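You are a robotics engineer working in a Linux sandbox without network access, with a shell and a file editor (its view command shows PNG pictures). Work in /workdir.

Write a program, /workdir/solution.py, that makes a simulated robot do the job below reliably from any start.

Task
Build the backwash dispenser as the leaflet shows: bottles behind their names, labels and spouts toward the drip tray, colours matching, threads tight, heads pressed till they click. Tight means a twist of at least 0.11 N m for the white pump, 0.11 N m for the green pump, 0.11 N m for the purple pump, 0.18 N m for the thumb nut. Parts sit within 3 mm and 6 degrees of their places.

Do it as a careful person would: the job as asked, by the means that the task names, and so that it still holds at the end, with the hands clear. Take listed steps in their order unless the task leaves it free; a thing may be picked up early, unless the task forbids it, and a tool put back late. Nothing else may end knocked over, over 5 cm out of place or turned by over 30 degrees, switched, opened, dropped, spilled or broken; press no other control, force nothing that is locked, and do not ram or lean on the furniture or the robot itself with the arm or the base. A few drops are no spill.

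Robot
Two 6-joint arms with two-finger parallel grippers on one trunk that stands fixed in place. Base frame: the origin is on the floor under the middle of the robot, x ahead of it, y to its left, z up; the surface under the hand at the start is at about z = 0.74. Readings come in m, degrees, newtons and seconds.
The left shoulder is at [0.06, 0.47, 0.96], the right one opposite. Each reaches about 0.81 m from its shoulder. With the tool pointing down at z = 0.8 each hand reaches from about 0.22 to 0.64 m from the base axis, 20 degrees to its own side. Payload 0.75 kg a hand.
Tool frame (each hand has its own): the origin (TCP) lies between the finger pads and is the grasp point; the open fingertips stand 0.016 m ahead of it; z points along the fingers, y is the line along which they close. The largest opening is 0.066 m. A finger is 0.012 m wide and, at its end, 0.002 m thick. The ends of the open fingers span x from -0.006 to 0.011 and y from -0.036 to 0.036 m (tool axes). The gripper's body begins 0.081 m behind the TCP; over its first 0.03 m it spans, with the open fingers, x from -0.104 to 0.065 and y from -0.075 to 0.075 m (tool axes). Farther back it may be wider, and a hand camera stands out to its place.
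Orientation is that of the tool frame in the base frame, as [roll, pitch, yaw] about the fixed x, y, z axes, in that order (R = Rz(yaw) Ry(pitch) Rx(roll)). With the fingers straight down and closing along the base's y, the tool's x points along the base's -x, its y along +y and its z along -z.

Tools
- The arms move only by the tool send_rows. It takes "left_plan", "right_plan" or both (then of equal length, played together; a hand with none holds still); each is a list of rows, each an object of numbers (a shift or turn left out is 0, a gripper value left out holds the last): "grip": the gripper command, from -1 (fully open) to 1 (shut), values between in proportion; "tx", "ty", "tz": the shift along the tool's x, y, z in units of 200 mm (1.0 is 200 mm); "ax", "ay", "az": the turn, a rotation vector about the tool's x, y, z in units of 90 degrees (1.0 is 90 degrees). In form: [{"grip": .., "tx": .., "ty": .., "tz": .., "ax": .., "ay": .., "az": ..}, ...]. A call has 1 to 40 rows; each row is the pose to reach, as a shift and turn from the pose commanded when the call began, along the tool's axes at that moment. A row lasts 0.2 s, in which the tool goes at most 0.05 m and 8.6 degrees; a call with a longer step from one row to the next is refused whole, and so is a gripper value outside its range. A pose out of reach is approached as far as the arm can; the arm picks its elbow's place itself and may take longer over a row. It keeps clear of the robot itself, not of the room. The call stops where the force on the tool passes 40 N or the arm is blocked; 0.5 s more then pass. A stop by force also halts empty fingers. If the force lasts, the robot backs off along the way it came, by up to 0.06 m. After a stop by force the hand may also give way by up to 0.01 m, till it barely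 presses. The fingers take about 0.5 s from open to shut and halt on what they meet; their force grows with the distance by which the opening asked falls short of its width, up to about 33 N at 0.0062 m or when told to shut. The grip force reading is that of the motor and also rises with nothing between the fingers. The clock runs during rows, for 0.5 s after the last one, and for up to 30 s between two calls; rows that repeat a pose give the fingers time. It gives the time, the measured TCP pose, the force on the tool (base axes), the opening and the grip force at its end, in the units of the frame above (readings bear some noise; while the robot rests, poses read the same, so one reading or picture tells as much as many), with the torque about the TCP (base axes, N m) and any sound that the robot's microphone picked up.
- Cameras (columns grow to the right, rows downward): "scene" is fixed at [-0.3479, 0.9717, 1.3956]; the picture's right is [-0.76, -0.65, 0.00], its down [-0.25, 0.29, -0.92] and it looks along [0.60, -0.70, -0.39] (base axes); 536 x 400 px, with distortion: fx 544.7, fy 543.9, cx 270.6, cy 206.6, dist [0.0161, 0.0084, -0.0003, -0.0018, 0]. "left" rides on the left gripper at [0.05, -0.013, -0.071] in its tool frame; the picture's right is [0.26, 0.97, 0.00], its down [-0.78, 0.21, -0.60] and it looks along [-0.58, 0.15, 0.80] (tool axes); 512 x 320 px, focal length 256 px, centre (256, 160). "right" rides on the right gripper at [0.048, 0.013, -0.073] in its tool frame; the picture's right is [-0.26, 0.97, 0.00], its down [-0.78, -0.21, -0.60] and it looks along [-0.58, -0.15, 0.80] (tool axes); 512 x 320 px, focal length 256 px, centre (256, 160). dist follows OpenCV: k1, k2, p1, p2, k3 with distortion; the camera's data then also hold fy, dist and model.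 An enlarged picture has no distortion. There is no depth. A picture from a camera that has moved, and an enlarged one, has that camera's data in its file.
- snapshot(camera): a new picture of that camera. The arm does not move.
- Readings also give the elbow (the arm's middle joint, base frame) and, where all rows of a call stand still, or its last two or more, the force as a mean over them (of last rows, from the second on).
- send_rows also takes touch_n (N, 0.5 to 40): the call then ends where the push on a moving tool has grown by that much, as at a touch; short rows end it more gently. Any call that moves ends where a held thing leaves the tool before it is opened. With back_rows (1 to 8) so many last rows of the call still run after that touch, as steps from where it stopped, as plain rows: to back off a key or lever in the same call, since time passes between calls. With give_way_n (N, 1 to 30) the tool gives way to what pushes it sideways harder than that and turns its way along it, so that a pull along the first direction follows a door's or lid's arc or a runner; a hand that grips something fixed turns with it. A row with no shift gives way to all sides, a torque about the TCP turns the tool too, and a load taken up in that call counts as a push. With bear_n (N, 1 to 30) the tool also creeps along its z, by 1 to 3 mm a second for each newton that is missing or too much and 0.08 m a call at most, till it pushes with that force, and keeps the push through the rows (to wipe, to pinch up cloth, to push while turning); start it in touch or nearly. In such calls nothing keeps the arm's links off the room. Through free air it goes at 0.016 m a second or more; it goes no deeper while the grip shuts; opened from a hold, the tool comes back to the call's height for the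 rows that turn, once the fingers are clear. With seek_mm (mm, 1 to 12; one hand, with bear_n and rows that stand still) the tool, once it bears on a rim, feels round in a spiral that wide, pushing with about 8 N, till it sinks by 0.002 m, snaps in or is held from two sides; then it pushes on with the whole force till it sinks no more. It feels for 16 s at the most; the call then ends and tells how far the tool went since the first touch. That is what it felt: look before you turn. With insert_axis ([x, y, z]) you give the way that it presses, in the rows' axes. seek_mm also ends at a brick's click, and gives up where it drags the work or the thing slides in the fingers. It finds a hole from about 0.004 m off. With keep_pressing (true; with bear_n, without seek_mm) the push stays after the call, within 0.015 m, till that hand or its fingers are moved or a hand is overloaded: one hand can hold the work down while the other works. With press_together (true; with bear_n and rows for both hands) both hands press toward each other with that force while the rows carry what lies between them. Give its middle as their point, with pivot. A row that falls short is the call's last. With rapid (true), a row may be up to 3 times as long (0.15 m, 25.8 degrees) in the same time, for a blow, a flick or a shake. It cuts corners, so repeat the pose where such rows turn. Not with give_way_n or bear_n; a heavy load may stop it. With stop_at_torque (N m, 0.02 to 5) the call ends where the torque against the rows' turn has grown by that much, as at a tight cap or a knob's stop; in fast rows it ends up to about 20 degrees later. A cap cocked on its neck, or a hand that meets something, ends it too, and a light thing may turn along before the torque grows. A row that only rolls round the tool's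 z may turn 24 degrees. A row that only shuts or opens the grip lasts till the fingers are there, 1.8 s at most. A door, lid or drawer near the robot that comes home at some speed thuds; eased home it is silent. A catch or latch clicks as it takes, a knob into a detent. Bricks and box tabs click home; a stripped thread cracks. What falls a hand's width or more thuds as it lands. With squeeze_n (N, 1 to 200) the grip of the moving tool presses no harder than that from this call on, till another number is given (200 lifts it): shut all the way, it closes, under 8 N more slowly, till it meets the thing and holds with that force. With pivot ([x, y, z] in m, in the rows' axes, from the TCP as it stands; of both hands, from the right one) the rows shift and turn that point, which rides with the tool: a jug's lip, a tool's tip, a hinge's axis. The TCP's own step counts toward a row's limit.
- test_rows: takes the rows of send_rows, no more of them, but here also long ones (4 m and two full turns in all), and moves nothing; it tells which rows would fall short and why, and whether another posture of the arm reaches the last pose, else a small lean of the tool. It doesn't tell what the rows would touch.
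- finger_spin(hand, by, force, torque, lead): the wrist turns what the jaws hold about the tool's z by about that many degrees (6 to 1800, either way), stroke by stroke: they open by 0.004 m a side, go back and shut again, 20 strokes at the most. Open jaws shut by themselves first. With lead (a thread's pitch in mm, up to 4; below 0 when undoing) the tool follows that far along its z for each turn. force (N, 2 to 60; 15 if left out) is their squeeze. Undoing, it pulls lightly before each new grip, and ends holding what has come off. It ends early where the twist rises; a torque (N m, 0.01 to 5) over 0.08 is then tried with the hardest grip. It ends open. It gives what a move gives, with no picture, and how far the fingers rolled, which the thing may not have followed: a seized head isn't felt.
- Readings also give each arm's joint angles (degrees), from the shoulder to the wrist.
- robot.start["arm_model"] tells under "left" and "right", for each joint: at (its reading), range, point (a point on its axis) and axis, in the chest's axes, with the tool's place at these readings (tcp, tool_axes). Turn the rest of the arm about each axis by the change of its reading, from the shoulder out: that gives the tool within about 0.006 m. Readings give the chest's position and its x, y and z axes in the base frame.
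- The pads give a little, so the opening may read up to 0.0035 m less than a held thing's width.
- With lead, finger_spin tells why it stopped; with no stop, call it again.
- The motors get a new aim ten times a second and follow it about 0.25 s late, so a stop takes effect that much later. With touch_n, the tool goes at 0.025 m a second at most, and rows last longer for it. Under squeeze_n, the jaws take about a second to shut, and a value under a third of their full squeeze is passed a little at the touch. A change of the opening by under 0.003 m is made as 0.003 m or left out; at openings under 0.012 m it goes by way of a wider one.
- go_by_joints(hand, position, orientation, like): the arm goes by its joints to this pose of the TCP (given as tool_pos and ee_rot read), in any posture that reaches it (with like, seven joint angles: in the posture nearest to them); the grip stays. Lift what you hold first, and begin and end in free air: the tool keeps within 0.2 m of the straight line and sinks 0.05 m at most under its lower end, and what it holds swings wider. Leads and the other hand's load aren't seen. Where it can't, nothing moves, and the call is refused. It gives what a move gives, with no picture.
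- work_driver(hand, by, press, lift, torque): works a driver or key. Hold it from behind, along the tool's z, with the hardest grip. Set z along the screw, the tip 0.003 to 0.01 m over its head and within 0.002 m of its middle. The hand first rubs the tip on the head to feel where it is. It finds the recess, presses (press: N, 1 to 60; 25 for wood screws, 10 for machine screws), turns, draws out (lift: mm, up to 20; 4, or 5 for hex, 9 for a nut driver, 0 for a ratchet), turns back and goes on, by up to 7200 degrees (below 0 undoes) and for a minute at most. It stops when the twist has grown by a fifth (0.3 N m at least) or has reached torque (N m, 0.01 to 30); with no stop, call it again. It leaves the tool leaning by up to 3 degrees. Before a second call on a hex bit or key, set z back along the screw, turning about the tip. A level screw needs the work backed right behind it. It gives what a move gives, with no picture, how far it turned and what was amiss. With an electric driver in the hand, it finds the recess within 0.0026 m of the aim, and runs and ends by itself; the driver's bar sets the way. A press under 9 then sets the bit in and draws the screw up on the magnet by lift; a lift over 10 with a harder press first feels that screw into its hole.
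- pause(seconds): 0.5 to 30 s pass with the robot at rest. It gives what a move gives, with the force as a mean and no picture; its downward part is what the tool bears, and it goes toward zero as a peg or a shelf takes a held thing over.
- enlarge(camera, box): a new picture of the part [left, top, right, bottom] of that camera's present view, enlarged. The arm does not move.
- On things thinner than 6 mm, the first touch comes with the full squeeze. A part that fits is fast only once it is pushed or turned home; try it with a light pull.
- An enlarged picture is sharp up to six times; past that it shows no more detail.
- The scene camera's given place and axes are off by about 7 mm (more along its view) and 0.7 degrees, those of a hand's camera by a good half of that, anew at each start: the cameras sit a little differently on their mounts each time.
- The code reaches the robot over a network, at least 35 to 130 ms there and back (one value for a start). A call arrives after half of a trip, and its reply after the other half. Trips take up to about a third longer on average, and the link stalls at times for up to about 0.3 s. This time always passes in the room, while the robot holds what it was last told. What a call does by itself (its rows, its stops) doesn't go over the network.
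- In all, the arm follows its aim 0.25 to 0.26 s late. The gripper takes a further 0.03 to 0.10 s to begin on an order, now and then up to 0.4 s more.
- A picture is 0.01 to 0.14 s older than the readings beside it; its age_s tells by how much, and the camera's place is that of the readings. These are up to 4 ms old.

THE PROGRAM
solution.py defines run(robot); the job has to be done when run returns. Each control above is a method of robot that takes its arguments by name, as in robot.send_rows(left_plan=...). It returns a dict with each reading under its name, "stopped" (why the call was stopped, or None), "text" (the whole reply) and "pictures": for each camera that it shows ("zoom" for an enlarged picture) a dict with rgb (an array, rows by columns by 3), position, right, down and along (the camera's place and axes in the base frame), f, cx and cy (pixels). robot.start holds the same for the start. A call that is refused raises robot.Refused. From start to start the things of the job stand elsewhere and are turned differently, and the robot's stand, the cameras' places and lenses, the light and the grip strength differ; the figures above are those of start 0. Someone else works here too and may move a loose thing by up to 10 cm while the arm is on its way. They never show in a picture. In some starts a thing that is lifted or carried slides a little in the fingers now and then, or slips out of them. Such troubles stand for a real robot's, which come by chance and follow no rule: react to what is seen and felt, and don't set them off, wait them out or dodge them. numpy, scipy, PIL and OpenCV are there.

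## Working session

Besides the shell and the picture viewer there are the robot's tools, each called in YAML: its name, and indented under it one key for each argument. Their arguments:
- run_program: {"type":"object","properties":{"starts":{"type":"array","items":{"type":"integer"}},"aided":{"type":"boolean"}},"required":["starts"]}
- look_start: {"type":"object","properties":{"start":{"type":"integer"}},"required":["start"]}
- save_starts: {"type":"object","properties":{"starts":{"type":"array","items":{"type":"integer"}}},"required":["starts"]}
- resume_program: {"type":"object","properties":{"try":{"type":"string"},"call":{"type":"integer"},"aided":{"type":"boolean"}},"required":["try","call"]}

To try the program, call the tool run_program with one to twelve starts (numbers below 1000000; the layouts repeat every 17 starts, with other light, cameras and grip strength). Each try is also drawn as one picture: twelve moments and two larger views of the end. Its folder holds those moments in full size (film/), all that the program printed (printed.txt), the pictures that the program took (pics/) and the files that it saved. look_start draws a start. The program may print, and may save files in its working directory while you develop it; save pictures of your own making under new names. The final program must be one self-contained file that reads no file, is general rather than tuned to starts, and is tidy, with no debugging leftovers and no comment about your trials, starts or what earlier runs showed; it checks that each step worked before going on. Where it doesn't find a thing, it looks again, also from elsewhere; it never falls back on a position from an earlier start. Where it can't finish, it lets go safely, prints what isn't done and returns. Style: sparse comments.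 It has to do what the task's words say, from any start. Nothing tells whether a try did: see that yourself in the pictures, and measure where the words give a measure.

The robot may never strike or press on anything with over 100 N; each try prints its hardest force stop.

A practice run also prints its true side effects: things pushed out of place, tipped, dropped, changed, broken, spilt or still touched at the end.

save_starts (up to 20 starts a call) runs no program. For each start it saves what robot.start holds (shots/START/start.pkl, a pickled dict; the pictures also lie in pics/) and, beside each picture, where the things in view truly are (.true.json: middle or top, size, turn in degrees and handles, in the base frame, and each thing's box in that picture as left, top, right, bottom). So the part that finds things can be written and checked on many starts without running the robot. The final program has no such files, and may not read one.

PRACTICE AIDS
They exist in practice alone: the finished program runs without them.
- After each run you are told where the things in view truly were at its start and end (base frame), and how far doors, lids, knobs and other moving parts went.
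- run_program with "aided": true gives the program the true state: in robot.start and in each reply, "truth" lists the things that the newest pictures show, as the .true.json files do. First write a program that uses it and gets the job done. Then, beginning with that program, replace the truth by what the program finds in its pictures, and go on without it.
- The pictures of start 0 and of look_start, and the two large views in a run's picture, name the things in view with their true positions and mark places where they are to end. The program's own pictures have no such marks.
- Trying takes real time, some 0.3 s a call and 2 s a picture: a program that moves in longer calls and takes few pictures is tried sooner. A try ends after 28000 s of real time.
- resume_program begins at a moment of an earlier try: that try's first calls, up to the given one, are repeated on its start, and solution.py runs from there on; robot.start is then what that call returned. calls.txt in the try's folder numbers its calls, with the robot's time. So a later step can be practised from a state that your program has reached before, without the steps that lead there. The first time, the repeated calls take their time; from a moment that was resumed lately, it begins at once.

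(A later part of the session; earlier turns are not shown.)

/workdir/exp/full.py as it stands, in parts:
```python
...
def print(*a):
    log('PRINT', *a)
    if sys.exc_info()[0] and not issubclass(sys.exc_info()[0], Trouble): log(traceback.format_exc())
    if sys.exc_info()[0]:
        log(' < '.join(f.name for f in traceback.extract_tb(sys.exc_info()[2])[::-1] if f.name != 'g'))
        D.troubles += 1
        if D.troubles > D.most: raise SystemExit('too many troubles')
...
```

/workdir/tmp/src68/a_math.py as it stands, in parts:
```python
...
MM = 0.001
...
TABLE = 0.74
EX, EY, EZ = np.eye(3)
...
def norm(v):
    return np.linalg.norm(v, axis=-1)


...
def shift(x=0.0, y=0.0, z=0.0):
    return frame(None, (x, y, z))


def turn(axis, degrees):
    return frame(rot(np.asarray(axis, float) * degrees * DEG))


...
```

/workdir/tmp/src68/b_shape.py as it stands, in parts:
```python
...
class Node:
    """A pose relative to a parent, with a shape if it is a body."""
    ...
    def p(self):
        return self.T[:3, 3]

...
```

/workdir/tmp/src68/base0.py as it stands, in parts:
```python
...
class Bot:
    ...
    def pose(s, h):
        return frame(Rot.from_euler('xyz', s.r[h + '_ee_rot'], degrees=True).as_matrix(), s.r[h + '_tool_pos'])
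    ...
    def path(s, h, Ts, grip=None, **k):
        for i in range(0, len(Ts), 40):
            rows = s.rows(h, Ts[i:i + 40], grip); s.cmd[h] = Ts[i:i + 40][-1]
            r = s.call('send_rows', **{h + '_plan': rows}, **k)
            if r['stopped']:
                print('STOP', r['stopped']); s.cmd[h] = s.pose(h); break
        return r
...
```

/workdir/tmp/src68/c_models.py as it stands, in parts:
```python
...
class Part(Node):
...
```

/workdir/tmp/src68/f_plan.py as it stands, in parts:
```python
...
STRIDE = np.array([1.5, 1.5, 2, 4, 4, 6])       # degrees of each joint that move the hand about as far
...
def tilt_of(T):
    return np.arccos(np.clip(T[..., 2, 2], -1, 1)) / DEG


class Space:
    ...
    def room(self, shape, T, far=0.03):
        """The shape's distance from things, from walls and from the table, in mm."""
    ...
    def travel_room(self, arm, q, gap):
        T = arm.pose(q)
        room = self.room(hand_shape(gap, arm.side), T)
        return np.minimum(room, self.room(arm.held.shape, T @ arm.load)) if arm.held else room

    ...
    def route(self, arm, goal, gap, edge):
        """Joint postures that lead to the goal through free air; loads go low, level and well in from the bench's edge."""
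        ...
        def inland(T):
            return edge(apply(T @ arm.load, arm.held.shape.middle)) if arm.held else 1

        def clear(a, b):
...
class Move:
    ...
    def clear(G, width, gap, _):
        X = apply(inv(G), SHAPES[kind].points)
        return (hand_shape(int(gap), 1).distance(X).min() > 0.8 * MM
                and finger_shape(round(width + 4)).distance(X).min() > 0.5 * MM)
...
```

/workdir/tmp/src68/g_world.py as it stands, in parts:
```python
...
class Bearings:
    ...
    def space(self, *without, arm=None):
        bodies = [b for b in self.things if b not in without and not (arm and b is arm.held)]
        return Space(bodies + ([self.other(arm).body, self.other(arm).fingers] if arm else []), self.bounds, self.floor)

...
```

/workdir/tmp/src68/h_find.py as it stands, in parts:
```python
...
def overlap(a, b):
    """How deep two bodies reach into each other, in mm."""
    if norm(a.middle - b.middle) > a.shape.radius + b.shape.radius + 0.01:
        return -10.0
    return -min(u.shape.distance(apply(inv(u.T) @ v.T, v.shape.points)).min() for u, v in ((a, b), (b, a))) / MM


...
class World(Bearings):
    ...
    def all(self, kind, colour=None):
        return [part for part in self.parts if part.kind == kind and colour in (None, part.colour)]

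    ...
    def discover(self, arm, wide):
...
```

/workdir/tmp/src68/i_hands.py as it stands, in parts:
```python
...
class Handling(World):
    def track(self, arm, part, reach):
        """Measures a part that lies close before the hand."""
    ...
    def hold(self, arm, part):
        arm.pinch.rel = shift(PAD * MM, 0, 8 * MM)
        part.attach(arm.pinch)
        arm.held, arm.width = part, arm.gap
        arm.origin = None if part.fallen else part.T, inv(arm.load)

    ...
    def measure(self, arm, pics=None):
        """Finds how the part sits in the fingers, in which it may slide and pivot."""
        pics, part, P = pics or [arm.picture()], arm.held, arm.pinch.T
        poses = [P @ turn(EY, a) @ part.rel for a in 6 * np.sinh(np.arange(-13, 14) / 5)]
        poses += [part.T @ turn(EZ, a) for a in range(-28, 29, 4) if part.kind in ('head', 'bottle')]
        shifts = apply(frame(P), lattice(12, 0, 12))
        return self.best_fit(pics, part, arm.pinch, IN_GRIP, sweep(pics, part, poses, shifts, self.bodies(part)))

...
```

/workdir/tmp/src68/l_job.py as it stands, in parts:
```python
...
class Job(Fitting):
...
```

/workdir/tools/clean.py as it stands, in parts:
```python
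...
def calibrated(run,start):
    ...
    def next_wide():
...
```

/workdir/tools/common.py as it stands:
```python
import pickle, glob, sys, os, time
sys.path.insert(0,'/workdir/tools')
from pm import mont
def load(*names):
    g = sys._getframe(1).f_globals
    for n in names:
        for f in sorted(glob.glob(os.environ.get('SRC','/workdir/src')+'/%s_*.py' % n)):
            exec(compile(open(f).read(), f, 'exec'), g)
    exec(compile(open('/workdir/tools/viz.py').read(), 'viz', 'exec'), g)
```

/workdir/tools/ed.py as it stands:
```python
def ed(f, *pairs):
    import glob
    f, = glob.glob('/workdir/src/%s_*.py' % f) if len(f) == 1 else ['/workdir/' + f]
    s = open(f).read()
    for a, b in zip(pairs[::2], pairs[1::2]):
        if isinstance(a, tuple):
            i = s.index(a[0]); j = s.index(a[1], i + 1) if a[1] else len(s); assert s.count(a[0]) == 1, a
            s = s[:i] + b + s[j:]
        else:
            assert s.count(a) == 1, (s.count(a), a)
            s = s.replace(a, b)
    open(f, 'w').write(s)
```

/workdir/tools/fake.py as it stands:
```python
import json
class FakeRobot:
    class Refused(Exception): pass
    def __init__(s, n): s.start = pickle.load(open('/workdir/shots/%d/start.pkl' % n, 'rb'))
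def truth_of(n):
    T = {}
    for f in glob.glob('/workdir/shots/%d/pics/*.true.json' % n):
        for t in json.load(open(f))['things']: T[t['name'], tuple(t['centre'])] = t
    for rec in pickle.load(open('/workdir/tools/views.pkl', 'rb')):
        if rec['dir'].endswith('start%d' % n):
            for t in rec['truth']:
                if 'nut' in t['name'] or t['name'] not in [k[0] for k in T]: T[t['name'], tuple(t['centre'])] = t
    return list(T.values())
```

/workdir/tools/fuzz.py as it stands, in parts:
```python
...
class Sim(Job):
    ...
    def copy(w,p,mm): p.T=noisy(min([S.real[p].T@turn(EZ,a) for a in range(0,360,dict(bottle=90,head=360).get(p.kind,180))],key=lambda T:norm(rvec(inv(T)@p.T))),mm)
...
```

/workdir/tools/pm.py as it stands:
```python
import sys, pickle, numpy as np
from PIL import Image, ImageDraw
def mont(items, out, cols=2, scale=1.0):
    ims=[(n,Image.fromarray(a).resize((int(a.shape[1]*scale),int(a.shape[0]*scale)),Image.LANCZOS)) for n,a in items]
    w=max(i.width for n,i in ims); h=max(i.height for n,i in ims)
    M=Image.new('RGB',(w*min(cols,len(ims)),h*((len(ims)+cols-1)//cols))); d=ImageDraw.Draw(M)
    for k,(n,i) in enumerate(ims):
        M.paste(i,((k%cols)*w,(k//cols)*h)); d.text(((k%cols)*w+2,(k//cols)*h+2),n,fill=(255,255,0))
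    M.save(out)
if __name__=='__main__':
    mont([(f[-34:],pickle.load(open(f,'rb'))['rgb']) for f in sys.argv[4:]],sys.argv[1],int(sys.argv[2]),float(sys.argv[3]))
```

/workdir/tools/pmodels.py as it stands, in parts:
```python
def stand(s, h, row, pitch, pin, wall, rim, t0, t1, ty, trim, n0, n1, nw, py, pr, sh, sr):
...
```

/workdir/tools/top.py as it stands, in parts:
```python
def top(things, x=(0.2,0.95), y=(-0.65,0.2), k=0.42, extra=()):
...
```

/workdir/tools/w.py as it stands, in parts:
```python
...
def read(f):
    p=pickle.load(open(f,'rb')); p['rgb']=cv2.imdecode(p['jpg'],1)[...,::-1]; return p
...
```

```bash
cd /workdir && cat tools/fuzz.py tools/fz.sh tools/build.sh
```

```text
"""fuzz.py slips seeds...: the whole Job on a kinematic robot with perfect sight"""
import sys,traceback,builtins; sys.path.insert(0,'/workdir/tools')
from common import *; load(*'abcdefghijkl'); exec(open('/workdir/tools/data.py').read()); exec(open('/workdir/tools/top.py').read())
class S: pass
def ev(s):
    if not S.log or S.log[-1]!=s: S.log.append(s)
    if os.environ.get('V'): builtins.print(s,flush=True)
def print(s):
    tb=sys.exc_info()[2]
    if tb and sys.exc_info()[0] is not Trouble: raise
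    ev('['+s.replace('Trouble: the ','').replace('Trouble: ','')[:70]+(' <'+'<'.join(f.name for f in traceback.extract_tb(tb)[::-1][:5] if f.name!='attempt') if tb and 'slipped' not in s else '')+']')
    if os.environ.get('STOP') and os.environ['STOP'] in s: S.tb=tb; raise KeyboardInterrupt
def short(p): return p.kind[:3]+(p.colour or ' ')[0].strip().upper()
def free_at(r,skip=()):
    return S.w.inland(r.middle)>.02 and max(overlap(r,b) for b in S.real.values() if b is not r and b.kind not in skip)<0
def fall(part):
    r=S.real[part]; r.attach(None); T=r.T; h=apply(T,r.shape.corners)[:,2].min()-TABLE; m=r.middle; r.fallen=True
    if norm((r.p-S.w.place(part)[:3,3])[:2])<.005 and tilt_of(T)<6: r.T=min(S.w.goals(part),key=lambda G:norm(rvec(inv(G)@T))); r.attach(S.w.stand); return
    for k in range(500):
        R=restings(r); R=R[:2] if r.kind=='pump' else R[1:] if r.kind=='bar' else R
        low=h<.06 and r.kind!='pump' and tilt_of(T)<25 and S.rng.random()<.7
        r.T=flat(*m[:2]+S.rng.normal(0,.005+.2*h+k*.0005,2),TABLE,yaw_of(T)+S.rng.normal(0,10+k if low or r.kind in('tray','grid','bar') else 200))@R[0 if low else S.rng.integers(len(R))]
        if free_at(r): break
        if r.kind not in ('tray','grid','bar') and free_at(r,['stand']) and (np.abs(apply(inv(S.w.stand.T),r.middle)[:2])<(.06,.11)).all():
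            r.T=shift(z=.021)@r.T
            if free_at(r): break
    ev('DROP %s %s t%.0f'%(short(part),(r.middle*1000).round().astype(int),tilt_of(r.T)))
class Bot(FakeRobot):
    def setup(s,w): s.q={a:a.parking.copy() for a in w.arms}; s.cmd={a:a.fk(a.parking+SAG) for a in w.arms}; s.gap={a:66. for a in w.arms}; s.hand={a:Node(a.pose(a.parking)) for a in w.arms}; s.t=0
    def reply(s,stopped=None,text=''):
        r=dict(stopped=stopped,text=text); s.t+=.6
        if s.t>6000: raise RuntimeError('endless')
        for a,q in s.q.items():
            T=a.fk(q); r.update({a.name+'_'+k:v for k,v in dict(tool_pos=T[:3,3],ee_rot=Rotation.from_matrix(T[:3,:3]).as_euler('xyz',degrees=True),finger_gap=s.gap[a]*MM,contact_force=(0,0,0),wrist_torque=(0,0,.5)).items()})
        return r
    def go_by_joints(s,hand,position,orientation,like):
        a=S.w.arms[hand=='right']; s.q[a]=a.ik(frame(Rotation.from_euler('xyz',orientation,degrees=True).as_matrix(),position)); s.cmd[a]=a.fk(s.q[a]+SAG); s.hand[a].rel=a.pose(s.q[a]); return s.reply()
    def send_rows(s,left_plan=None,right_plan=None,**o):
        w=S.w; a=w.arms[left_plan is None]; rows=left_plan or right_plan; C=s.cmd[a]; text=''; stack=[f.name for f in traceback.extract_stack()]
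        held=a.held and S.real[a.held].parent is s.hand[a] and S.real[a.held]
        if 'grip' in rows[0]:
            g=(1-rows[0]['grip'])*33
            if g<s.gap[a] and 'reach_for' not in stack:
                P=np.array([(x,y,z) for x in(-1,3.5,8) for z in(-10,0,4,8,12,15)+(24.5,)*(s.gap[a]==32) for y in np.arange(-s.gap[a]/2,s.gap[a]/2,.3)]); X=apply(s.hand[a].T,P*MM)
                y=P[np.any([b.shape.distance(apply(inv(b.T),X))<=0 for b in S.real.values() if norm(b.middle-X[0])<b.shape.radius+.07]+[X[:,0]<0],axis=0),1]
                if len(y): g=max(g,S.width-1 if 'take' in stack else np.ptp(y)-.5)
            s.gap[a]=g
        for row in rows:
            T=s.cmd[a]=C@untwist(np.array([row[k] for k in('tx','ty','tz','ax','ay','az')])*np.repeat([.2,np.pi/2],3)); q=a.ik(T); s.t+=.2
            if norm((a.fk(q)-T)[:3,3])>.001 or q[1]>70 or q[4]>125 or np.abs(q-SAG-s.q[a]).max()>100: text='out of reach'; ev('reach%s'%q.round()); break
            q=np.clip(s.q[a],q-SAG-PLAY,q-SAG+PLAY); moved=np.abs(q-s.q[a]).max(); s.q[a]=q; H=s.hand[a].rel=a.pose(s.q[a])
            for shape,X in [(hand_shape(round(s.gap[a]),a.side),H)]+([(held.shape,held.T)] if held and 'travel' in stack else []):
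                for b in S.real.values():
                    if b is not held and not('swing' in stack and norm(b.p-H[:3,3])<.03) and not(b is w.stand and 'haul' in stack) and norm(b.middle-apply(X,shape.middle))<b.shape.radius+shape.radius:
                        P=apply(inv(X)@b.T,b.shape.points); P=P[((P>shape.lo)&(P<shape.hi)).all(1)]
                        if len(P) and shape.distance(P).min()<-2*MM: ev('HIT %s in %s'%(short(b),'<'.join([n for n in stack[::-1] if n not in('send_rows','call','send','follow','grip','slide')][:3])))
            if 'travel' in stack and apply(H,hand_shape(round(s.gap[a]),a.side).corners)[:,2].min()<TABLE: ev('HIT table')
            if held and held.kind!='holder' and moved>.3 and ('travel' in stack or 'lift' in stack):
                if S.rng.random()<S.slips/420: fall(a.held); s.gap[a]=0; return s.reply('the held thing left the tool')
                if S.rng.random()<max(S.slips,1)/420: P=shift(PAD*MM,0,.008); held.rel=P@untwist(S.rng.normal(0,1,6)*margins((3,0,3),(0,6,0)))@inv(P)@held.rel; ev('slide')
        return s.reply('torque' if 'stop_at_torque' in o and S.rng.random()<.6 else None,text)
class Pic:
    def __init__(s,a): s.camera=a.camera; s.a=a
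    def local(s,X): return apply(inv(s.camera.T),X)
    def share(s,r):
        X=apply(r.T,r.shape.points[::5]); X=X[X[:,2]>np.percentile(X[:,2],40)-1e-6]
        return (s.a.sees(s.local(X))&~hidden(s.camera.p,X,[b for b in S.real.values() if b is not r])&(norm(X-s.camera.p)<.55)).mean()
Arm.picture=lambda a,box=None:Pic(a)
def noisy(T,mm=.7): return shift(*S.rng.normal(0,mm*MM,2))@T@turn(EZ,S.rng.normal(0,mm/2))
class Sim(Job):
    def calibrate(w): pass
    def discover(w,arm,wide):
        for p in w.missing():
            if wide.share(S.real[p])>(.45 if p.kind in('holder','bar') else .6) and S.rng.random()<.8:
                p.T=noisy(S.real[p].T,2); w.things.append(p); w.rough.discard(p)
                if p.kind=='bottle': p.T=p.T@turn(EZ,90*S.rng.integers(4))
        w.read_labels(wide)
    def locate(w,arm,wide,p,poses,reach):
        ok=wide.share(S.real[p])>.5 and norm(S.real[p].middle-p.middle)<reach*MM and angle(p.T[:3,2],S.real[p].T[:3,2])<15
        if ok: w.copy(p,2); w.rough.discard(p)
        return ok
    def copy(w,p,mm): p.T=noisy(min([S.real[p].T@turn(EZ,a) for a in range(0,360,dict(bottle=90,head=360).get(p.kind,180))],key=lambda T:norm(rvec(inv(T)@p.T))),mm)
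    def read_labels(w,wide):
        for b in w.all('bottle'):
            r=S.real[b]
            if b in w.things and b.shape is not SHAPES['labelled'] and norm(b.middle-r.middle)<.01:
                for face in range(4):
                    X,n=w.label(b,face)
                    if (wide.a.sees(wide.local(X))&~hidden(wide.camera.p,X,w.bodies(b))).mean()>.4 and unit(wide.camera.p-X.mean(0))@n>.22:
                        if -n@r.T[:3,0]>.9: b.colour,b.faces,b.shape=r.colour,{face},SHAPES['labelled']
                        elif len(b.faces)>1: b.faces.discard(face)
                if len(b.faces)==1: b.T,b.faces=b.T@turn(EZ,90*b.faces.pop()),{0}
        u=[b for b in w.all('bottle') if not b.colour]
        if len(u)==1: u[0].colour=S.real[u[0]].colour
    def track(w,arm,p,reach):
        ok=norm(S.real[p].middle-p.middle)<(reach+3)*MM and angle(p.T[:3,2],S.real[p].T[:3,2])<12
        if ok: w.copy(p,.3)
        return ok
    def take(w,p,m):
        S.width=m.width; r=S.real[p]
        if m.cost>9 or m.then or os.environ.get('V'): ev('%s:%s%.0f%s'%(short(p),m.arm.name[0].upper(),m.cost,'>'*bool(m.then)))
        if S.rng.random()<.05 and p.kind not in('holder','bar') and not r.parent and r.middle[2]<.81:
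            T=r.T
            for _ in range(30):
                r.T=shift(*S.rng.uniform(-.07,.07,2))@T
                if free_at(r): ev('MOVE %s %s'%(short(p),(r.middle*1000).round().astype(int))); break
            else: r.T=T
        return Job.take(w,p,m)
    def hold(w,arm,p):
        Job.hold(w,arm,p); r=S.real[p]
        for b in S.real.values():
            if p.kind=='holder' and b is not r and rides(b,r): b.attach(r)
        r.attach(w.link.robot.hand[arm])
    def release(w,arm,onto=None):
        p=arm.held; r=S.real[p]
        if r.parent is w.link.robot.hand[arm]:
            r.attach(onto)
            if onto: r.T=flat(*w.place(p)[:3,3],yaw_of(r.T))
            for b in S.real.values():
                if b.parent is r: b.attach(None)
            if not onto and p.kind!='pump' and tilt_of(r.T)<25: r.T=flat(*r.p[:2],TABLE if r.p[2]<TABLE+.006 else r.p[2]+.004,yaw_of(r.T))
            elif not onto: r.T=shift(z=TABLE)@grounded(r.shape,r.T)
        return Job.release(w,arm,onto)
    def measure(w,arm,pics=None):
        p=arm.held; rel=p.rel; w.copy(p,.2); arm.pinch.T,p.rel=p.T@inv(rel),rel; return .9
    def find_hand(w,*a,**k): pass
    def find_stand(w,arm): return True
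    def sight(w,arm,p,seat):
        if norm(S.real[p].middle-p.middle)>.02 or angle(p.T[:3,2],S.real[p].T[:3,2])>20 and not arm.held: return .3
        w.measure(arm) if arm.held else w.copy(p,.2); return .9
    def press(w,*a): w.link.heard='snap'
def layout(n):
    T=list(log_of(SURVEYS[n])['truth'].values()); things=[Part(k,P,c) for k,c,P in pickle.load(open('/workdir/tmp/things%d.pkl'%n,'rb'))]
    things=[b for b in things if b.kind not in('bottle','nut')]+[Part(kind_of(t['name']),true_pose(t),colour_of(t['name'])) for t in T if kind_of(t['name']) in('bottle','nut') and abs(t['centre'][1])<.68]
    if n==9: things[1].T=things[0].T@shift(.17)
    bar,=[b for b in things if b.kind=='bar']; bar.rel[2,3]=TABLE+.014
    return things+[Part('rest',flat(*bar.p[:2],TABLE,yaw_of(bar.T)))]
def setup(seed,slips):
    S.rng,S.log,S.slips=np.random.default_rng(seed),[],slips; w=S.w=Sim(Bot(seed%17)); L=layout(seed%17)
    w.stand.T=noisy(L[0].T,1.5); w.leaflet.attach(None); w.leaflet.T=noisy(L[1].T,2); S.real={w.stand:w.stand,w.leaflet:L[1],None:L[-1]}
    for p in w.parts: S.real[p]=r=[b for b in L if b.kind==p.kind and p.colour in(None,b.colour)][0]; L.remove(r)
    for a in w.arms: a.errors=ERROR_MODES@S.rng.normal(0,1,12)
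    w.link.robot.setup(w); w.link.call('reply')
    for a in w.arms: a.rest_here()
    return w
def trial(seed,slips):
    w=setup(seed,slips); t0=time.time()
    try: w.build()
    except KeyboardInterrupt: pass
    except Exception: ev('CRASH '+traceback.format_exc()[-700:])
    s=' '.join(S.log); builtins.print(seed,'L%d'%(seed%17),'FAIL' if 'Not done' in s or 'CRASH' in s else 'hit' if 'HIT' in s else 'ok','%.0fs'%(time.time()-t0),s,flush=True)
if __name__=='__main__':
    for seed in map(int,sys.argv[2:]): trial(seed,float(sys.argv[1]))
    if os.environ.get('THEN'): w=S.w; exec(os.environ['THEN'])
# fz.sh slips from to -> tmp/fz.txt
cd /workdir; export OMP_NUM_THREADS=1 OPENBLAS_NUM_THREADS=1; rm -rf /tmp/fzsrc; cp -r src /tmp/fzsrc; export SRC=/tmp/fzsrc
seq $2 $3 | xargs -P2 -n1 python tools/fuzz.py $1 > tmp/fz.txt 2>&1
#!/bin/bash
# build.sh            -> final solution.py
# build.sh x.py ...   -> sources + dev harness + experiment files
cd /workdir
if [ $# = 0 ]; then cat src/[a-z]_*.py | grep -v 'self.note = ' > solution.py; else cat src/[a-z]_*.py exp/dev.py "$@" > solution.py; fi
python -c "import ast;ast.parse(open('solution.py').read())" && wc -l solution.py
```

```bash
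cd /workdir && cat src/e_arm.py; cat tools/common.py tools/top.py
```

```text
# ---------------------------------------------------------------- arms

UPPER, ELBOW_SET, FOREARM, HAND = 0.3, 0.06, 0.3, 0.2
FLANGE = np.array([[0, 0, 1.0], [0, 1, 0], [-1, 0, 0]])
DOWN = frame(np.diag([-1.0, 1, -1]))
PLAY = np.array([0.3, 0.7, 0.33, 0.07, 0.13, 0.22])     # degrees by which friction holds each joint back
SAG = np.array([0, -0.8, 0.35, 0, -0.55, 0])            # degrees by which weight does
STIFF = np.array([200, 220, 200, 200, 200, 20]) * DEG ** 2      # J per square degree
WIDEST = 66


class Trouble(Exception):
    pass


def pointing(azimuth, tilt, roll=0.0):
    return turn(EZ, azimuth) @ turn(EY, -tilt) @ DOWN @ turn(EZ, roll)


def strain(Q):
    """How awkward postures are; infinite where the arm should not go."""
    waist, shoulder, elbow, roll, bend, spin = np.moveaxis(Q, -1, 0)
    ok = ((abs(waist) < 85) & (shoulder > -50) & (shoulder < 67) & (elbow > 33) & (elbow < 150)
          & (abs(roll) < 171) & (bend > 9) & (bend < 122) & (abs(spin) < 171))
    excess = [(shoulder - 55) / 7, (62 - elbow) / 14, (elbow - 130) / 12, (abs(roll) - 140) / 16,
              (30 - bend) / 9, (bend - 105) / 9, (abs(spin) - 145) / 13]
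    return np.where(ok, (np.maximum(excess, 0) ** 2).sum(0), np.inf)


def possible(Q):
    return ((Q > (-90, -55, 28, -175, 8, -175)) & (Q < (90, 69, 152, 175, 122, 175))).all()


class Arm:
    def __init__(self, link, name):
        self.link, self.name, self.side = link, name, 1 if name == 'left' else -1
        self.shoulder = np.array([0.06, 0.47 * self.side, 0]) + link.reading['chest position']
        self.parking = self.ik(shift(0.3, 0.39 * self.side, 1.12) @ pointing(-18 * self.side, 10))
        self.errors = np.zeros(9)
        self.fix = np.zeros(6)
        self.hand = Node(np.eye(4))
        self.fingers, self.pinch = Node(np.eye(4), self.hand), Node(np.eye(4), self.hand)
        self.held, self.origin, self.width, self.casts, self.astray = None, None, 0, [], False
        self.update()
        start = link.robot.start['pictures'][name]
        axes = Rotation.from_matrix(np.c_[start['right'], start['down'], start['along']]).as_matrix()
        self.camera = Node(inv(self.read) @ frame(axes, start['position']), self.hand)
        self.body = Node(np.eye(4), self.hand, hand_shape(None, self.side), self.camera)
        self.rest_here()
        self.map_view(Picture(start, self.camera))

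    def __repr__(self):
        return self.name

    @property
    def load(self):
        return self.pinch.rel @ self.held.rel

    @property
    def empty(self):
        return self.gap < self.width / 2

    def fk(self, q):
        A = turn(EZ, q[0]) @ turn(EY, q[1])
        F = shift(*self.shoulder) @ A @ shift(ELBOW_SET, 0, UPPER) @ turn(EY, q[2] - 90) @ shift(FOREARM)
        return F @ turn(EX, q[3]) @ turn(EY, q[4]) @ turn(EX, q[5]) @ frame(FLANGE, (HAND, 0, 0))

    def ik(self, T):
        w = T[..., :3, 3] - HAND * T[..., :3, 2] - self.shoulder
        upper, d = np.hypot(UPPER, ELBOW_SET), norm(w)
        waist, rise = np.arctan2(w[..., 1], w[..., 0]), np.arcsin(w[..., 2] / d)
        lift = np.arccos(np.clip((upper ** 2 + d * d - FOREARM ** 2) / (2 * upper * d), -1, 1))
        pitch = np.arccos(np.clip((FOREARM ** 2 + d * d - upper ** 2) / (2 * FOREARM * d), -1, 1)) - rise
        shoulder = np.arctan2(UPPER, ELBOW_SET) - rise - lift
        x, y, z = np.moveaxis(T[..., :3, :3] @ FLANGE.T, (-2, -1), (0, 1))
        x, y = x * np.cos(waist) + y * np.sin(waist), y * np.cos(waist) - x * np.sin(waist)
        x, z = x * np.cos(pitch) - z * np.sin(pitch), z * np.cos(pitch) + x * np.sin(pitch)
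        return np.stack([waist, shoulder, pitch - shoulder + np.pi / 2, np.arctan2(y[0], -z[0]),
                         np.arccos(np.clip(x[0], -1, 1)), np.arctan2(x[1], x[2])], -1) / DEG

    def offsets(self, q, errors=None):
        """How far the joints truly are from their readings."""
        e = self.errors if errors is None else errors
        a = np.moveaxis(q, -1, 0) * DEG
        pitch = a[1] + a[2] - np.pi / 2
        droop = np.cos(pitch) * np.cos(a[4]) * np.cos(a[3]) - np.sin(pitch) * np.sin(a[4])
        return e[:6] + np.stack([0 * pitch, e[6] * (np.sin(a[1] + 0.2) - 0.6), e[7] * (np.cos(pitch) - 0.85),
                                 -e[8] * np.cos(pitch) * np.sin(a[4]) * np.sin(a[3]), e[8] * droop, 0 * pitch], -1)

    def pose(self, q):
        T = self.fk(q + self.offsets(q))
        return frame(rot(self.fix[3:]) @ T[:3, :3], T[:3, 3] + self.fix[:3])

    def joints(self, T):
        """The joint readings at which the hand truly is at T."""
        T = np.array(T)
        T[..., :3, :3] = rot(-self.fix[3:]) @ T[..., :3, :3]
        T[..., :3, 3] -= self.fix[:3]
        q = self.ik(T)
        return q - self.offsets(q - self.offsets(q))

    def load_at(self, q):
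        return apply(self.pose(q) @ self.load, self.held.shape.middle)

    def bearing(self, q, X, slack):
        """The posture like q that has the load at X, tilted by at most some degrees."""
        T = self.pose(q) @ self.load
        T = turn(unit(np.cross(T[:3, 2], EZ)), max(angle(T[:3, 2], EZ) - slack, 0)) @ T
        return self.joints(shift(*X - apply(T, self.held.shape.middle)) @ T @ inv(self.load))

    def model(self):
        return self.fk(self.q + self.offsets(self.q))

    def trust_sight(self):
        T, M = self.hand.rel, self.model()
        self.fix = np.r_[T[:3, 3] - M[:3, 3], rvec(T[:3, :3] @ M[:3, :3].T)]

    def trust_joints(self):
        self.fix = np.zeros(6)
        self.update()

    def update(self):
        def get(key):
            return np.array(self.link.reading[f'{self.name}_{key}'], float)
        self.read = frame(Rotation.from_euler('xyz', get('ee_rot'), degrees=True).as_matrix(), get('tool_pos'))
        self.q = self.ik(self.read)
        self.flipped = get('joint angles')[5] < 0
        self.gap, self.torque = get('finger_gap') / MM, get('wrist_torque')
        self.hand.rel = self.pose(self.q)
        self.fingers.shape = finger_shape(round(float(self.gap)), 0.8)

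    def rest_here(self):
        self.command, self.bias, self.taut = self.fk(self.q + SAG), SAG.copy(), np.zeros(6)

    def rebase(self):
        """Puts what the bias has learnt down to an error in the reckoned command, which adds up from row to row."""
        self.command, self.bias = self.fk(self.ik(self.command) + SAG - self.bias), SAG.copy()

    def send(self, poses, gap=None, **options):
        """Plays commanded poses; gives the reason if the robot stopped short."""
        poses = [T for A, B in zip([self.command] + poses, poses) for T in steps(A, B, 48, 8.3)]
        for i in range(0, len(poses), 40):
            rows = [dict(zip(('tx', 'ty', 'tz', 'ax', 'ay', 'az'),
                             (twist(inv(self.command) @ T) / np.repeat([0.2, np.pi / 2], 3)).round(7).tolist()))
                    for T in poses[i:i + 40]]
            if gap is not None:
                rows[0]['grip'] = float(np.clip(1 - 2 * gap / WIDEST, -1, 1))
            reply = self.link.call('send_rows', **{self.name + '_plan': rows}, **options)
            stopped = reply['stopped']
            self.command = poses[i:i + 40][-1]
            if not stopped and 'out of reach' in reply['text']:
                stopped, self.astray = 'out of reach', True
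            if stopped:
                self.rest_here()
            if self.held and gap is None and self.empty:
                raise Trouble(f'the {self.held} slipped out')
            if stopped:
                return stopped

    def grip(self, gap, squeeze=200, rows=1):
        self.send([self.command] * rows, gap, squeeze_n=squeeze)

    def follow(self, way, speed=1.0, free=True, rest=0, **options):
        """Goes through joint readings, leading each joint by what friction and weight take off it."""
        aims, last = [self.ik(self.command)], self.q
        learning = min(0.4 + np.abs(way[-1] - last).max() / 15, 1)
        for q in way:
            self.taut = np.clip(self.taut + (q - last) / 0.12, -1, 1)
            aims.append(q + self.bias + self.taut * PLAY)
            last = q
        aims = np.array(aims)
        s = np.linspace(0, len(way), 4 * len(way) + int(np.abs(np.diff(aims, axis=0)).sum() / 3) + 1)

        def at(s):
            return [self.fk(q) for q in np.array([np.interp(s, range(len(aims)), a) for a in aims.T]).T]
        fine = at(s)
        d = np.array([twist(inv(A) @ B) for A, B in zip(fine, fine[1:])])
        time = np.r_[0, np.cumsum(np.maximum(norm(d[:, :3]) / 0.04, norm(d[:, 3:]) / (7.5 * DEG)))]
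        n = int(time[-1] / speed) + 1
        pace = np.r_[0.35, 0.7, np.ones(n - 2), 0.7, 0.35] if n > 3 else np.ones(n)
        poses = at(np.interp(np.cumsum(pace) / pace.sum() * time[-1], time, s))
        stopped = self.send(poses[:-1] + [fine[-1]] * (1 + rest), **options)
        if free and not stopped:
            self.bias += learning * (np.clip(aims[-1] - self.q - self.taut * PLAY, -4, 4) - self.bias)
        return stopped

    def relax(self):
        """Takes the strain off whatever the hand holds."""
        self.bias, self.taut = SAG.copy(), np.zeros(6)
        self.follow([self.q], 0.3, free=False)

    def slide(self, T, speed=0.25, via=(), **options):
        way = self.joints([S for A, B in zip([self.hand.T, *via], [*via, T]) for S in steps(A, B, 8, 4)])
        if np.abs(np.diff(np.vstack([self.q, way]), axis=0)).max() > 45 or way[:, 2].min() < 20:
            raise Trouble(f'the {self.name} arm cannot get there')
        stopped = self.follow(way, speed, **options)
        self.rebase()
        return stopped

    def miss(self, T, point):
        """What takes the hand to T: the shift of a point of it and a turn, in the room's axes."""
        H = self.hand.T
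        return np.r_[apply(T, point) - apply(H, point), rvec(T[:3, :3] @ H[:3, :3].T)]

    def jacobian(self, point):
        return np.array([self.miss(self.pose(self.q + 0.01 * d), point) / 0.01 for d in np.eye(6)]).T

    def edge(self, T, scale, point):
        """One short step toward T that spares joints which would first have to take up their play."""
        miss, J, best = self.miss(T, point) / scale, self.jacobian(point) / scale[:, None], None
        for use in itertools.product((0, 1), repeat=3):
            use = np.r_[use, 1, 1, 1]
            A = J * use
            step = np.linalg.solve(A.T @ A + 0.02 * np.eye(6), A.T @ miss)
            doubt = use * (0.05 + 0.15 * PLAY * (1 - self.taut * np.sign(step)))
            cost = ((miss - A @ step) ** 2).sum() + ((J * doubt) ** 2).sum()
            if best is None or cost < best[0]:
                best = cost, step
        return self.follow([self.q + best[1]])

    def settle(self, T, scale, point=(0, 0, 0), tries=5):
        for _ in range(tries):
            if np.abs(self.miss(T, point) / scale).max() < 1 or self.edge(T, scale, point):
                break
        return np.abs(self.miss(T, point) / scale).max() < 1

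    def sink(self, T, scale, point, step=3 * MM, patience=4):
        """Lowers the hand to T in short steps, keeping it right over T; tells whether nothing held it up."""
        lowest, stalled, bias = np.inf, 0, self.bias.copy()
        while stalled <= patience:
            miss = self.miss(T, point)
            height = -miss[2]
            if height < 0.8 * MM:
                return True
            stalled += 1
            if height < lowest - 0.3 * step:
                lowest, stalled, bias = height, 0, self.bias.copy()
            down = step if np.abs(miss / scale)[:2].max() < 1.5 else 0.4 * step
            if self.edge(shift(z=max(height - down, -MM)) @ T, scale, point):
                break
        self.bias = bias
        return False

    def wiggle(self, T, point, force, radius=0.0, yaw=0.0, rows=36):
        """Presses straight down while the hand spirals round the upright through T, and comes back to it."""
        J, scale, miss = self.jacobian(point), margins(0.3, (1.5, 1.5, 0.2)), self.miss(T, point) * (1, 1, 0, 1, 1, 1)
        steer = np.linalg.pinv(J / scale[:, None] * (1, 0, 1, 1, 1, 1), 1e-3) / scale
        poses, last = [], self.q
        for k in range(1, rows + 1):
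            reach = radius * MM * np.interp(k / rows, (0, 0.85, 1), (0.2, 1, 0))
            d = reach * np.cos(0.7 * k), reach * np.sin(0.7 * k), 0, 0, 0, yaw * DEG * np.sin(k * 4 * np.pi / rows)
            q = self.q + steer @ (miss + d) - J[2] * force * min(k / 3, 1) / STIFF
            self.taut, last = np.clip(self.taut + (q - last) / 0.12, -1, 1), q
            poses.append(self.fk(q + self.bias + self.taut * PLAY))
        return self.send(poses)

    def reset(self, q):
        """Goes by the joints, so that the wrist is bent the usual way and the command is within reach."""
        T = self.fk(q)
        like = np.insert(q * (-self.side, 1, 1, -self.side, 1, -self.side), 2, 0)
        self.link.call('go_by_joints', hand=self.name, position=T[:3, 3].tolist(), like=like.tolist(),
                       orientation=Rotation.from_matrix(T[:3, :3]).as_euler('xyz', degrees=True).tolist())
        self.astray = False
        self.rest_here()

    def map_view(self, wide):
        u = np.mgrid[4:wide.size[0]:8, 4:wide.size[1]:8].transpose(1, 2, 0)
        X = self.camera.p + 0.3 * wide.rays(u.reshape(-1, 2))
        free = ~hidden(self.camera.p, X, [self.fingers], grow=1.5 * MM).reshape(u.shape[:2])
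        self.view = free & wide.inside(u, 10), wide.f / 8, wide.centre / 8

    def sees(self, c):
        """Whether points, given in the camera's axes, show in the picture past the open fingers."""
        free, f, centre = self.view
        u = np.clip(c[..., :2] / np.maximum(c[..., 2:], 1e-4) * f + centre, 0, np.array(free.shape) - 1).astype(int)
        return free[u[..., 0], u[..., 1]]

    def picture(self, box=None):
        if box is not None:
            reply = self.link.call('enlarge', camera=self.name, box=[int(v) for v in box])
            return Picture(reply['pictures']['zoom'], self.camera)
        wide = Picture(self.link.call('snapshot', camera=self.name)['pictures'][self.name], self.camera)
        if self.casts:
            wide.classify(np.median(self.casts, axis=0))
        return wide

    def enlarge(self, wide, X, most=4.0):
        """A closer picture of the points X, in a list; none if they fill the wide one."""
        u = np.clip(wide.project(X), 0, wide.size)
        share = max((np.ptp(u, axis=0) / wide.size).max() + 0.06, 1 / most)
        if share > 0.75:
            return []
        half = share * wide.size / 2
        middle = np.clip((u.min(0) + u.max(0)) / 2, half, wide.size - half)
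        return [self.picture([*middle - half, *middle + half])]


class Link:
    def __init__(self, robot):
        self.robot, self.reading, self.heard = robot, dict(robot.start), ''
        self.arms = [Arm(self, 'left'), Arm(self, 'right')]

    def call(self, name, **arguments):
        try:
            reply = getattr(self.robot, name)(**arguments)
        except self.robot.Refused as refusal:
            raise Trouble(f'{name} was refused: {refusal}')
        self.reading.update({key: value for key, value in reply.items() if key != 'pictures'})
        self.heard += str(reply.get('heard') or '')
        for arm in self.arms:
            arm.update()
        return reply
import pickle, glob, sys, os, time
sys.path.insert(0,'/workdir/tools')
from pm import mont
def load(*names):
    g = sys._getframe(1).f_globals
    for n in names:
        for f in sorted(glob.glob(os.environ.get('SRC','/workdir/src')+'/%s_*.py' % n)):
            exec(compile(open(f).read(), f, 'exec'), g)
    exec(compile(open('/workdir/tools/viz.py').read(), 'viz', 'exec'), g)
def top(things, x=(0.2,0.95), y=(-0.65,0.2), k=0.42, extra=()):
    im=np.full((int((x[1]-x[0])*1000*k),int((y[1]-y[0])*1000*k),3),235,np.uint8)
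    px=lambda X:np.c_[(y[1]-X[:,1])*1000*k,(x[1]-X[:,0])*1000*k]
    for r in (.6,.7):
        for s in(1,-1): cv2.circle(im,tuple(px(np.array([[.06,.47*s]]))[0].astype(int).tolist()),int(r*1000*k),(190,190,255),1)
    H=[(apply(b.T,h),b) for b in list(things)+list(extra) for h in b.shape.hulls]
    for X,b in sorted(H,key=lambda h:h[0][:,2].max()):
        kind=getattr(b,'kind','')
        c=dict(white=(255,255,255),green=(60,180,60),purple=(160,90,220)).get(b.colour) or dict(nut=(220,170,0),holder=(190,130,60),leaflet=(200,200,200),stand=(90,90,90),tray=(40,40,40)).get(kind,(120,120,160))
        P=cv2.convexHull((px(X)*8).astype(np.int32))
        if kind and not(kind=='holder' and X[:,2].min()>.8): cv2.fillConvexPoly(im,P,c,cv2.LINE_AA,3)
        cv2.polylines(im,[P],True,(0,0,0) if kind else (255,0,0),1,cv2.LINE_AA,3)
    return im
```

```bash
cd /workdir && cat > tmp/m70.py <<'E'
exec(open('/workdir/tools/clean.py').read())
w=calibrated(58,335)
w.bench=w.stand.T; w.bounds=w.stand.p[1]-.62,w.stand.p[1]+.7; w.floor=TABLE
def at(n,gap=66):
    w.k=[i for i,f in enumerate(w.F) if os.path.basename(f).startswith('%d_'%n)][0]-1
    for a in w.arms: a.gap=gap
    return w.next_wide()
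w.parts=w.all('holder')+w.all('pump','purple')+w.all('head')
for n in (1049,1051):
    a,wide=at(n); w.discover(a,wide); print(n,w.things[2:])
pump,=w.all('pump')
a,wide=at(1055); print(w.track(a,pump,12))
a,wide=at(1057,32); print(w.track(a,pump,6)); P0=pump.T; H0=a.hand.T
a,wide=at(1062,18.5); q1=a.q.copy()
pump.T=shift(0,0,.045)@P0
w.hold(a,pump); 
for _ in range(3): print(w.measure(a,[wide]))
print(pump.p-P0[:3,3], tilt_of(pump.T))
load1=a.load
a,wide=at(1064,18.5); q2=a.q.copy()
print(q1,q2)
pickle.dump(dict(things=[(b.kind,b.colour,b.T) for b in w.things],P0=P0,q1=q1,q2=q2,load=load1,errors=[a.errors for a in w.arms],bounds=w.bounds),open('/workdir/keep/s335.pkl','wb'))
E
time python3 tmp/m70.py
```

```text
Traceback (most recent call last):
  File "/workdir/tmp/m70.py", line 2, in <module>
    w=calibrated(58,335)
  File "<string>", line 8, in calibrated
  File "<string>", line 4, in __init__
FileNotFoundError: [Errno 2] No such file or directory: '/workdir/shots/335/start.pkl'

real	0m0.776s
user	0m0.758s
sys	0m0.121s
```

save_starts:
  starts: [335]

```text
shots/335: start.pkl, pics/000_scene.true.json, pics/000_right.true.json, pics/000_left.true.json
```

```bash
cd /workdir && time python3 tmp/m70.py
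```

```text
1049 [holder, purple pump, white head]
1051 [holder, purple pump, white head]
True
False
0.9182231796838382
0.8855250411400702
0.881552252718823
[-0.   -0.    0.05] 87.22477999374458
[ 14.07  62.07  44.17  11.88  30.01 -16.03] [  18.48   29.57  108.71   70.28   42.54 -122.48]
real	0m5.990s
user	0m6.012s
sys	0m0.147s
```

```bash
cd /workdir && cat > tmp/m71.py <<'E'
import sys; sys.path.insert(0,'/workdir/tools')
from common import *; load(*'abcdefghijkl'); exec(open('/workdir/tools/data.py').read()); exec(open('/workdir/tools/top.py').read())
S=pickle.load(open('/workdir/keep/s335.pkl','rb'))
w=Job(FakeRobot(335)); w.things=[Part(k,T,c) for k,c,T in S['things']]; w.stand,w.leaflet=w.things[:2]; w.parts=w.things[2:]; w.bench=w.stand.T; w.bounds=S['bounds']; w.floor=TABLE
holder,pump=w.things[2:4]
for a,e in zip(w.arms,S['errors']): a.errors=e; a.q=a.parking; a.hand.rel=a.pose(a.q)
a.q=S['q1']; a.hand.rel=a.pose(a.q); a.gap=18.5; pump.T=a.hand.T@S['load']; w.hold(a,pump)
sp=w.space(arm=a); print(sp.travel_room(a,a.q,18))
def dense(way):
    out=[];G=[]
    for p,q in zip([a.q]+way,way):
        for s in np.linspace(0,1,60):
            T=a.pose(p+s*(q-p))@a.load; out.append((round(-overlap(Node(T,None,pump.shape),holder),1),round(sp.room(pump.shape,T)[0],1)))
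            G.append(Node(T,None,pump.shape))
    return out,G
t=time.time(); way=sp.route(a,S['q2'],18,w.inland); print(time.time()-t,np.round(way))
d,G=dense(way); print(min(d),min(x[1] for x in d)); print([tuple(map(float,x)) for x in d[:60:2]])
cv2.imwrite('/workdir/tmp/a.png',top(w.things,k=1,extra=G[::15])[...,::-1])
E
python3 tmp/m71.py
```

```text
[ 5.74 30.   30.  ]
1.1747968196868896 [[  15.   61.   37.   15.   10.    2.]
 [  18.   24.   87.   42.   62.  -60.]
 [  18.   30.  109.   70.   43. -122.]]
(np.float32(4.8), np.float64(5.7)) 5.5
[(4.800000190734863, 5.7), (6.400000095367432, 6.4), (9.800000190734863, 9.8), (13.199999809265137, 13.7), (15.800000190734863, 16.6), (19.399999618530273, 20.8), (21.399999618530273, 22.9), (20.799999237060547, 20.8), (21.0, 21.0), (21.100000381469727, 21.1), (22.200000762939453, 22.2), (25.0, 30.0), (28.899999618530273, 30.0), (29.799999237060547, 30.0), (35.0, 30.0), (38.599998474121094, 30.0), (44.099998474121094, 30.0), (49.70000076293945, 30.0), (53.79999923706055, 30.0), (57.400001525878906, 30.0), (60.0, 30.0), (62.599998474121094, 30.0), (65.0999984741211, 30.0), (67.5999984741211, 30.0), (69.9000015258789, 30.0), (72.19999694824219, 30.0), (74.9000015258789, 30.0), (10.0, 30.0), (10.0, 30.0), (10.0, 30.0)]
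```

View /workdir/tmp/a.png

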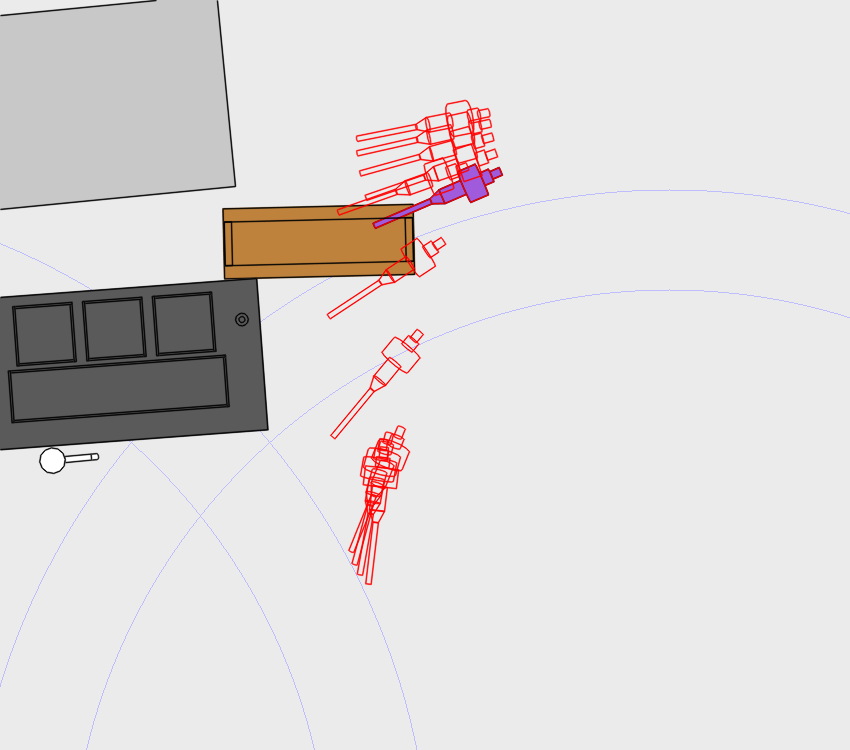

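```bash
cd /workdir && cat > tmp/m72.py <<'E'
exec(open('/workdir/tmp/m71.py').read().split('t=time.time()')[0])
rng=np.random.default_rng(0); H=holder.T
for k in range(24):
    holder.T=shift(*rng.normal(0,3*MM,2))@H@turn(EZ,rng.normal(0,1)+180*(k%2)); sp=w.space(arm=a)
    t=time.time()
    try: way=sp.route(a,S['q2'],18,w.inland)
    except Trouble as e: print(k,e,time.time()-t); continue
    t=time.time()-t; d,G=dense(way)
    print(k,'room %.1f'%sp.travel_room(a,a.q,18)[0],'t %.1f'%t,len(way),'least %.1f'%min(d)[0],'top %.3f'%max(g.p[2] for g in G))
E
python3 tmp/m72.py
```

```text
[ 5.74 30.   30.  ]
0 room 4.9 t 0.5 10 least -3.7 top 0.806
1 room 5.5 t 0.5 9 least -3.7 top 0.806
2 room 4.4 t 0.5 10 least -3.7 top 0.806
3 room 8.5 t 1.2 3 least 7.0 top 0.929
4 room 12.3 t 1.2 3 least 10.0 top 0.929
5 room 7.8 t 1.2 3 least 6.5 top 0.929
6 room 4.8 t 0.5 10 least -3.7 top 0.806
7 room 4.2 t 0.5 10 least -3.7 top 0.806
8 room 4.8 t 0.5 10 least -3.7 top 0.806
9 room 7.6 t 1.2 3 least 6.0 top 0.929
10 room 8.0 t 1.2 3 least 6.5 top 0.929
11 room 4.6 t 0.6 10 least -3.7 top 0.806
12 room 6.2 t 1.2 3 least 4.8 top 0.929
13 room 3.8 t 0.6 10 least -3.7 top 0.806
14 room 4.1 t 0.5 9 least -2.1 top 0.806
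15 room 4.5 t 0.5 10 least -3.7 top 0.806
16 room 3.9 t 0.1 10 least -3.7 top 0.806
17 room 7.3 t 1.1 3 least 5.9 top 0.929
18 room 7.5 t 1.1 3 least 6.4 top 0.929
19 room 5.9 t 1.2 4 least 5.5 top 0.961
20 room 5.6 t 0.5 9 least -3.6 top 0.806
21 room 6.7 t 1.1 3 least 5.0 top 0.929
22 room 4.0 t 0.1 10 least -3.7 top 0.806
23 room 9.2 t 1.1 3 least 8.8 top 0.929
```

```bash
cd /workdir && cat > tmp/ed69.py <<'E'
from ed import ed
ed('f','''        def clear(a, b):
            n = int(np.abs((b - a) / STRIDE).max() * max(8 / wanted, 1)) + 1
            for s in sorted(range(1, n + 1), key=lambda i: -(i & -i)):
                q = a + (b - a) * s / n
                T = arm.pose(q)
                need = np.min([room + (wanted - room) * min(norm(T[:3, 3] - p) / 0.1, 1) for p, room in ends], axis=0)
                if (inland(T) < margin or (self.travel_room(arm, q, gap) < need).any()
                        or arm.held and tilt_of(T @ arm.load) > slacks[-1] + 15):
                    return False
            return True
''','''        def clear(a, b):
            """Tests ever shorter legs where there is little room, so that nothing thin passes through a thing."""
            legs = [(b, b), (a, b)]
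            for a, b in legs:
                q = (a + b) / 2
                T, room = arm.pose(q), self.travel_room(arm, q, gap)
                need = np.min([least + (wanted - least) * min(norm(T[:3, 3] - p) / 0.1, 1) for p, least in ends], axis=0)
                if inland(T) < margin or (room < need).any() or arm.held and tilt_of(T @ arm.load) > slacks[-1] + 15:
                    return False
                if norm((b - a) / STRIDE) > np.clip(room[0] / 12, 0.15, 2):
                    legs += [(a, q), (q, b)]
            return True
''')
E
PYTHONPATH=tools python3 tmp/ed69.py; sed -i 's/rng.normal(0,3\*MM,2)/rng.normal(2*MM,4*MM,2)/; s/range(24)/range(30)/' tmp/m72.py; python3 tmp/m72.py
```

```text
[ 5.74 30.   30.  ]
0 room 4.3 t 0.7 10 least -3.7 top 0.806
1 room 4.5 t 0.6 10 least -3.7 top 0.806
2 room 3.8 t 0.6 9 least -3.7 top 0.806
3 room 7.7 t 1.5 3 least 6.2 top 0.929
4 room 12.0 t 1.4 3 least 10.0 top 0.929
5 room 6.7 t 1.5 3 least 5.1 top 0.929
6 room 4.3 t 0.7 10 least -3.7 top 0.806
7 room 3.7 t 0.7 10 least -3.7 top 0.806
8 room 4.1 t 0.7 10 least -3.7 top 0.806
9 room 6.5 t 1.5 3 least 4.6 top 0.929
10 room 6.9 t 1.5 3 least 5.4 top 0.929
11 room 4.1 t 0.6 10 least -3.7 top 0.806
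12 room 5.0 t 0.5 10 least -3.7 top 0.806
13 room 3.6 t 0.6 10 least -3.7 top 0.806
14 room 4.2 t 0.6 9 least -2.9 top 0.806
15 room 4.2 t 0.6 9 least -3.5 top 0.806
16 room 4.0 t 0.2 10 least -3.7 top 0.806
17 room 6.4 t 1.4 3 least 5.0 top 0.929
18 room 6.4 t 1.4 3 least 5.6 top 0.929
19 room 4.4 t 0.6 10 least -3.7 top 0.806
20 room 4.6 t 0.6 10 least -3.7 top 0.806
21 room 5.2 t 0.6 9 least -3.7 top 0.806
22 room 4.1 t 0.8 9 least -3.7 top 0.806
23 room 8.8 t 1.4 3 least 7.3 top 0.929
24 room 3.7 t 0.7 10 least -3.7 top 0.806
25 room 7.0 t 1.4 3 least 5.2 top 0.929
26 room 4.4 t 0.6 9 least -3.2 top 0.806
27 room 7.1 t 1.4 3 least 5.3 top 0.929
28 room 6.0 t 1.4 3 least 5.2 top 0.929
29 room 3.8 t 0.7 10 least -3.7 top 0.806
```

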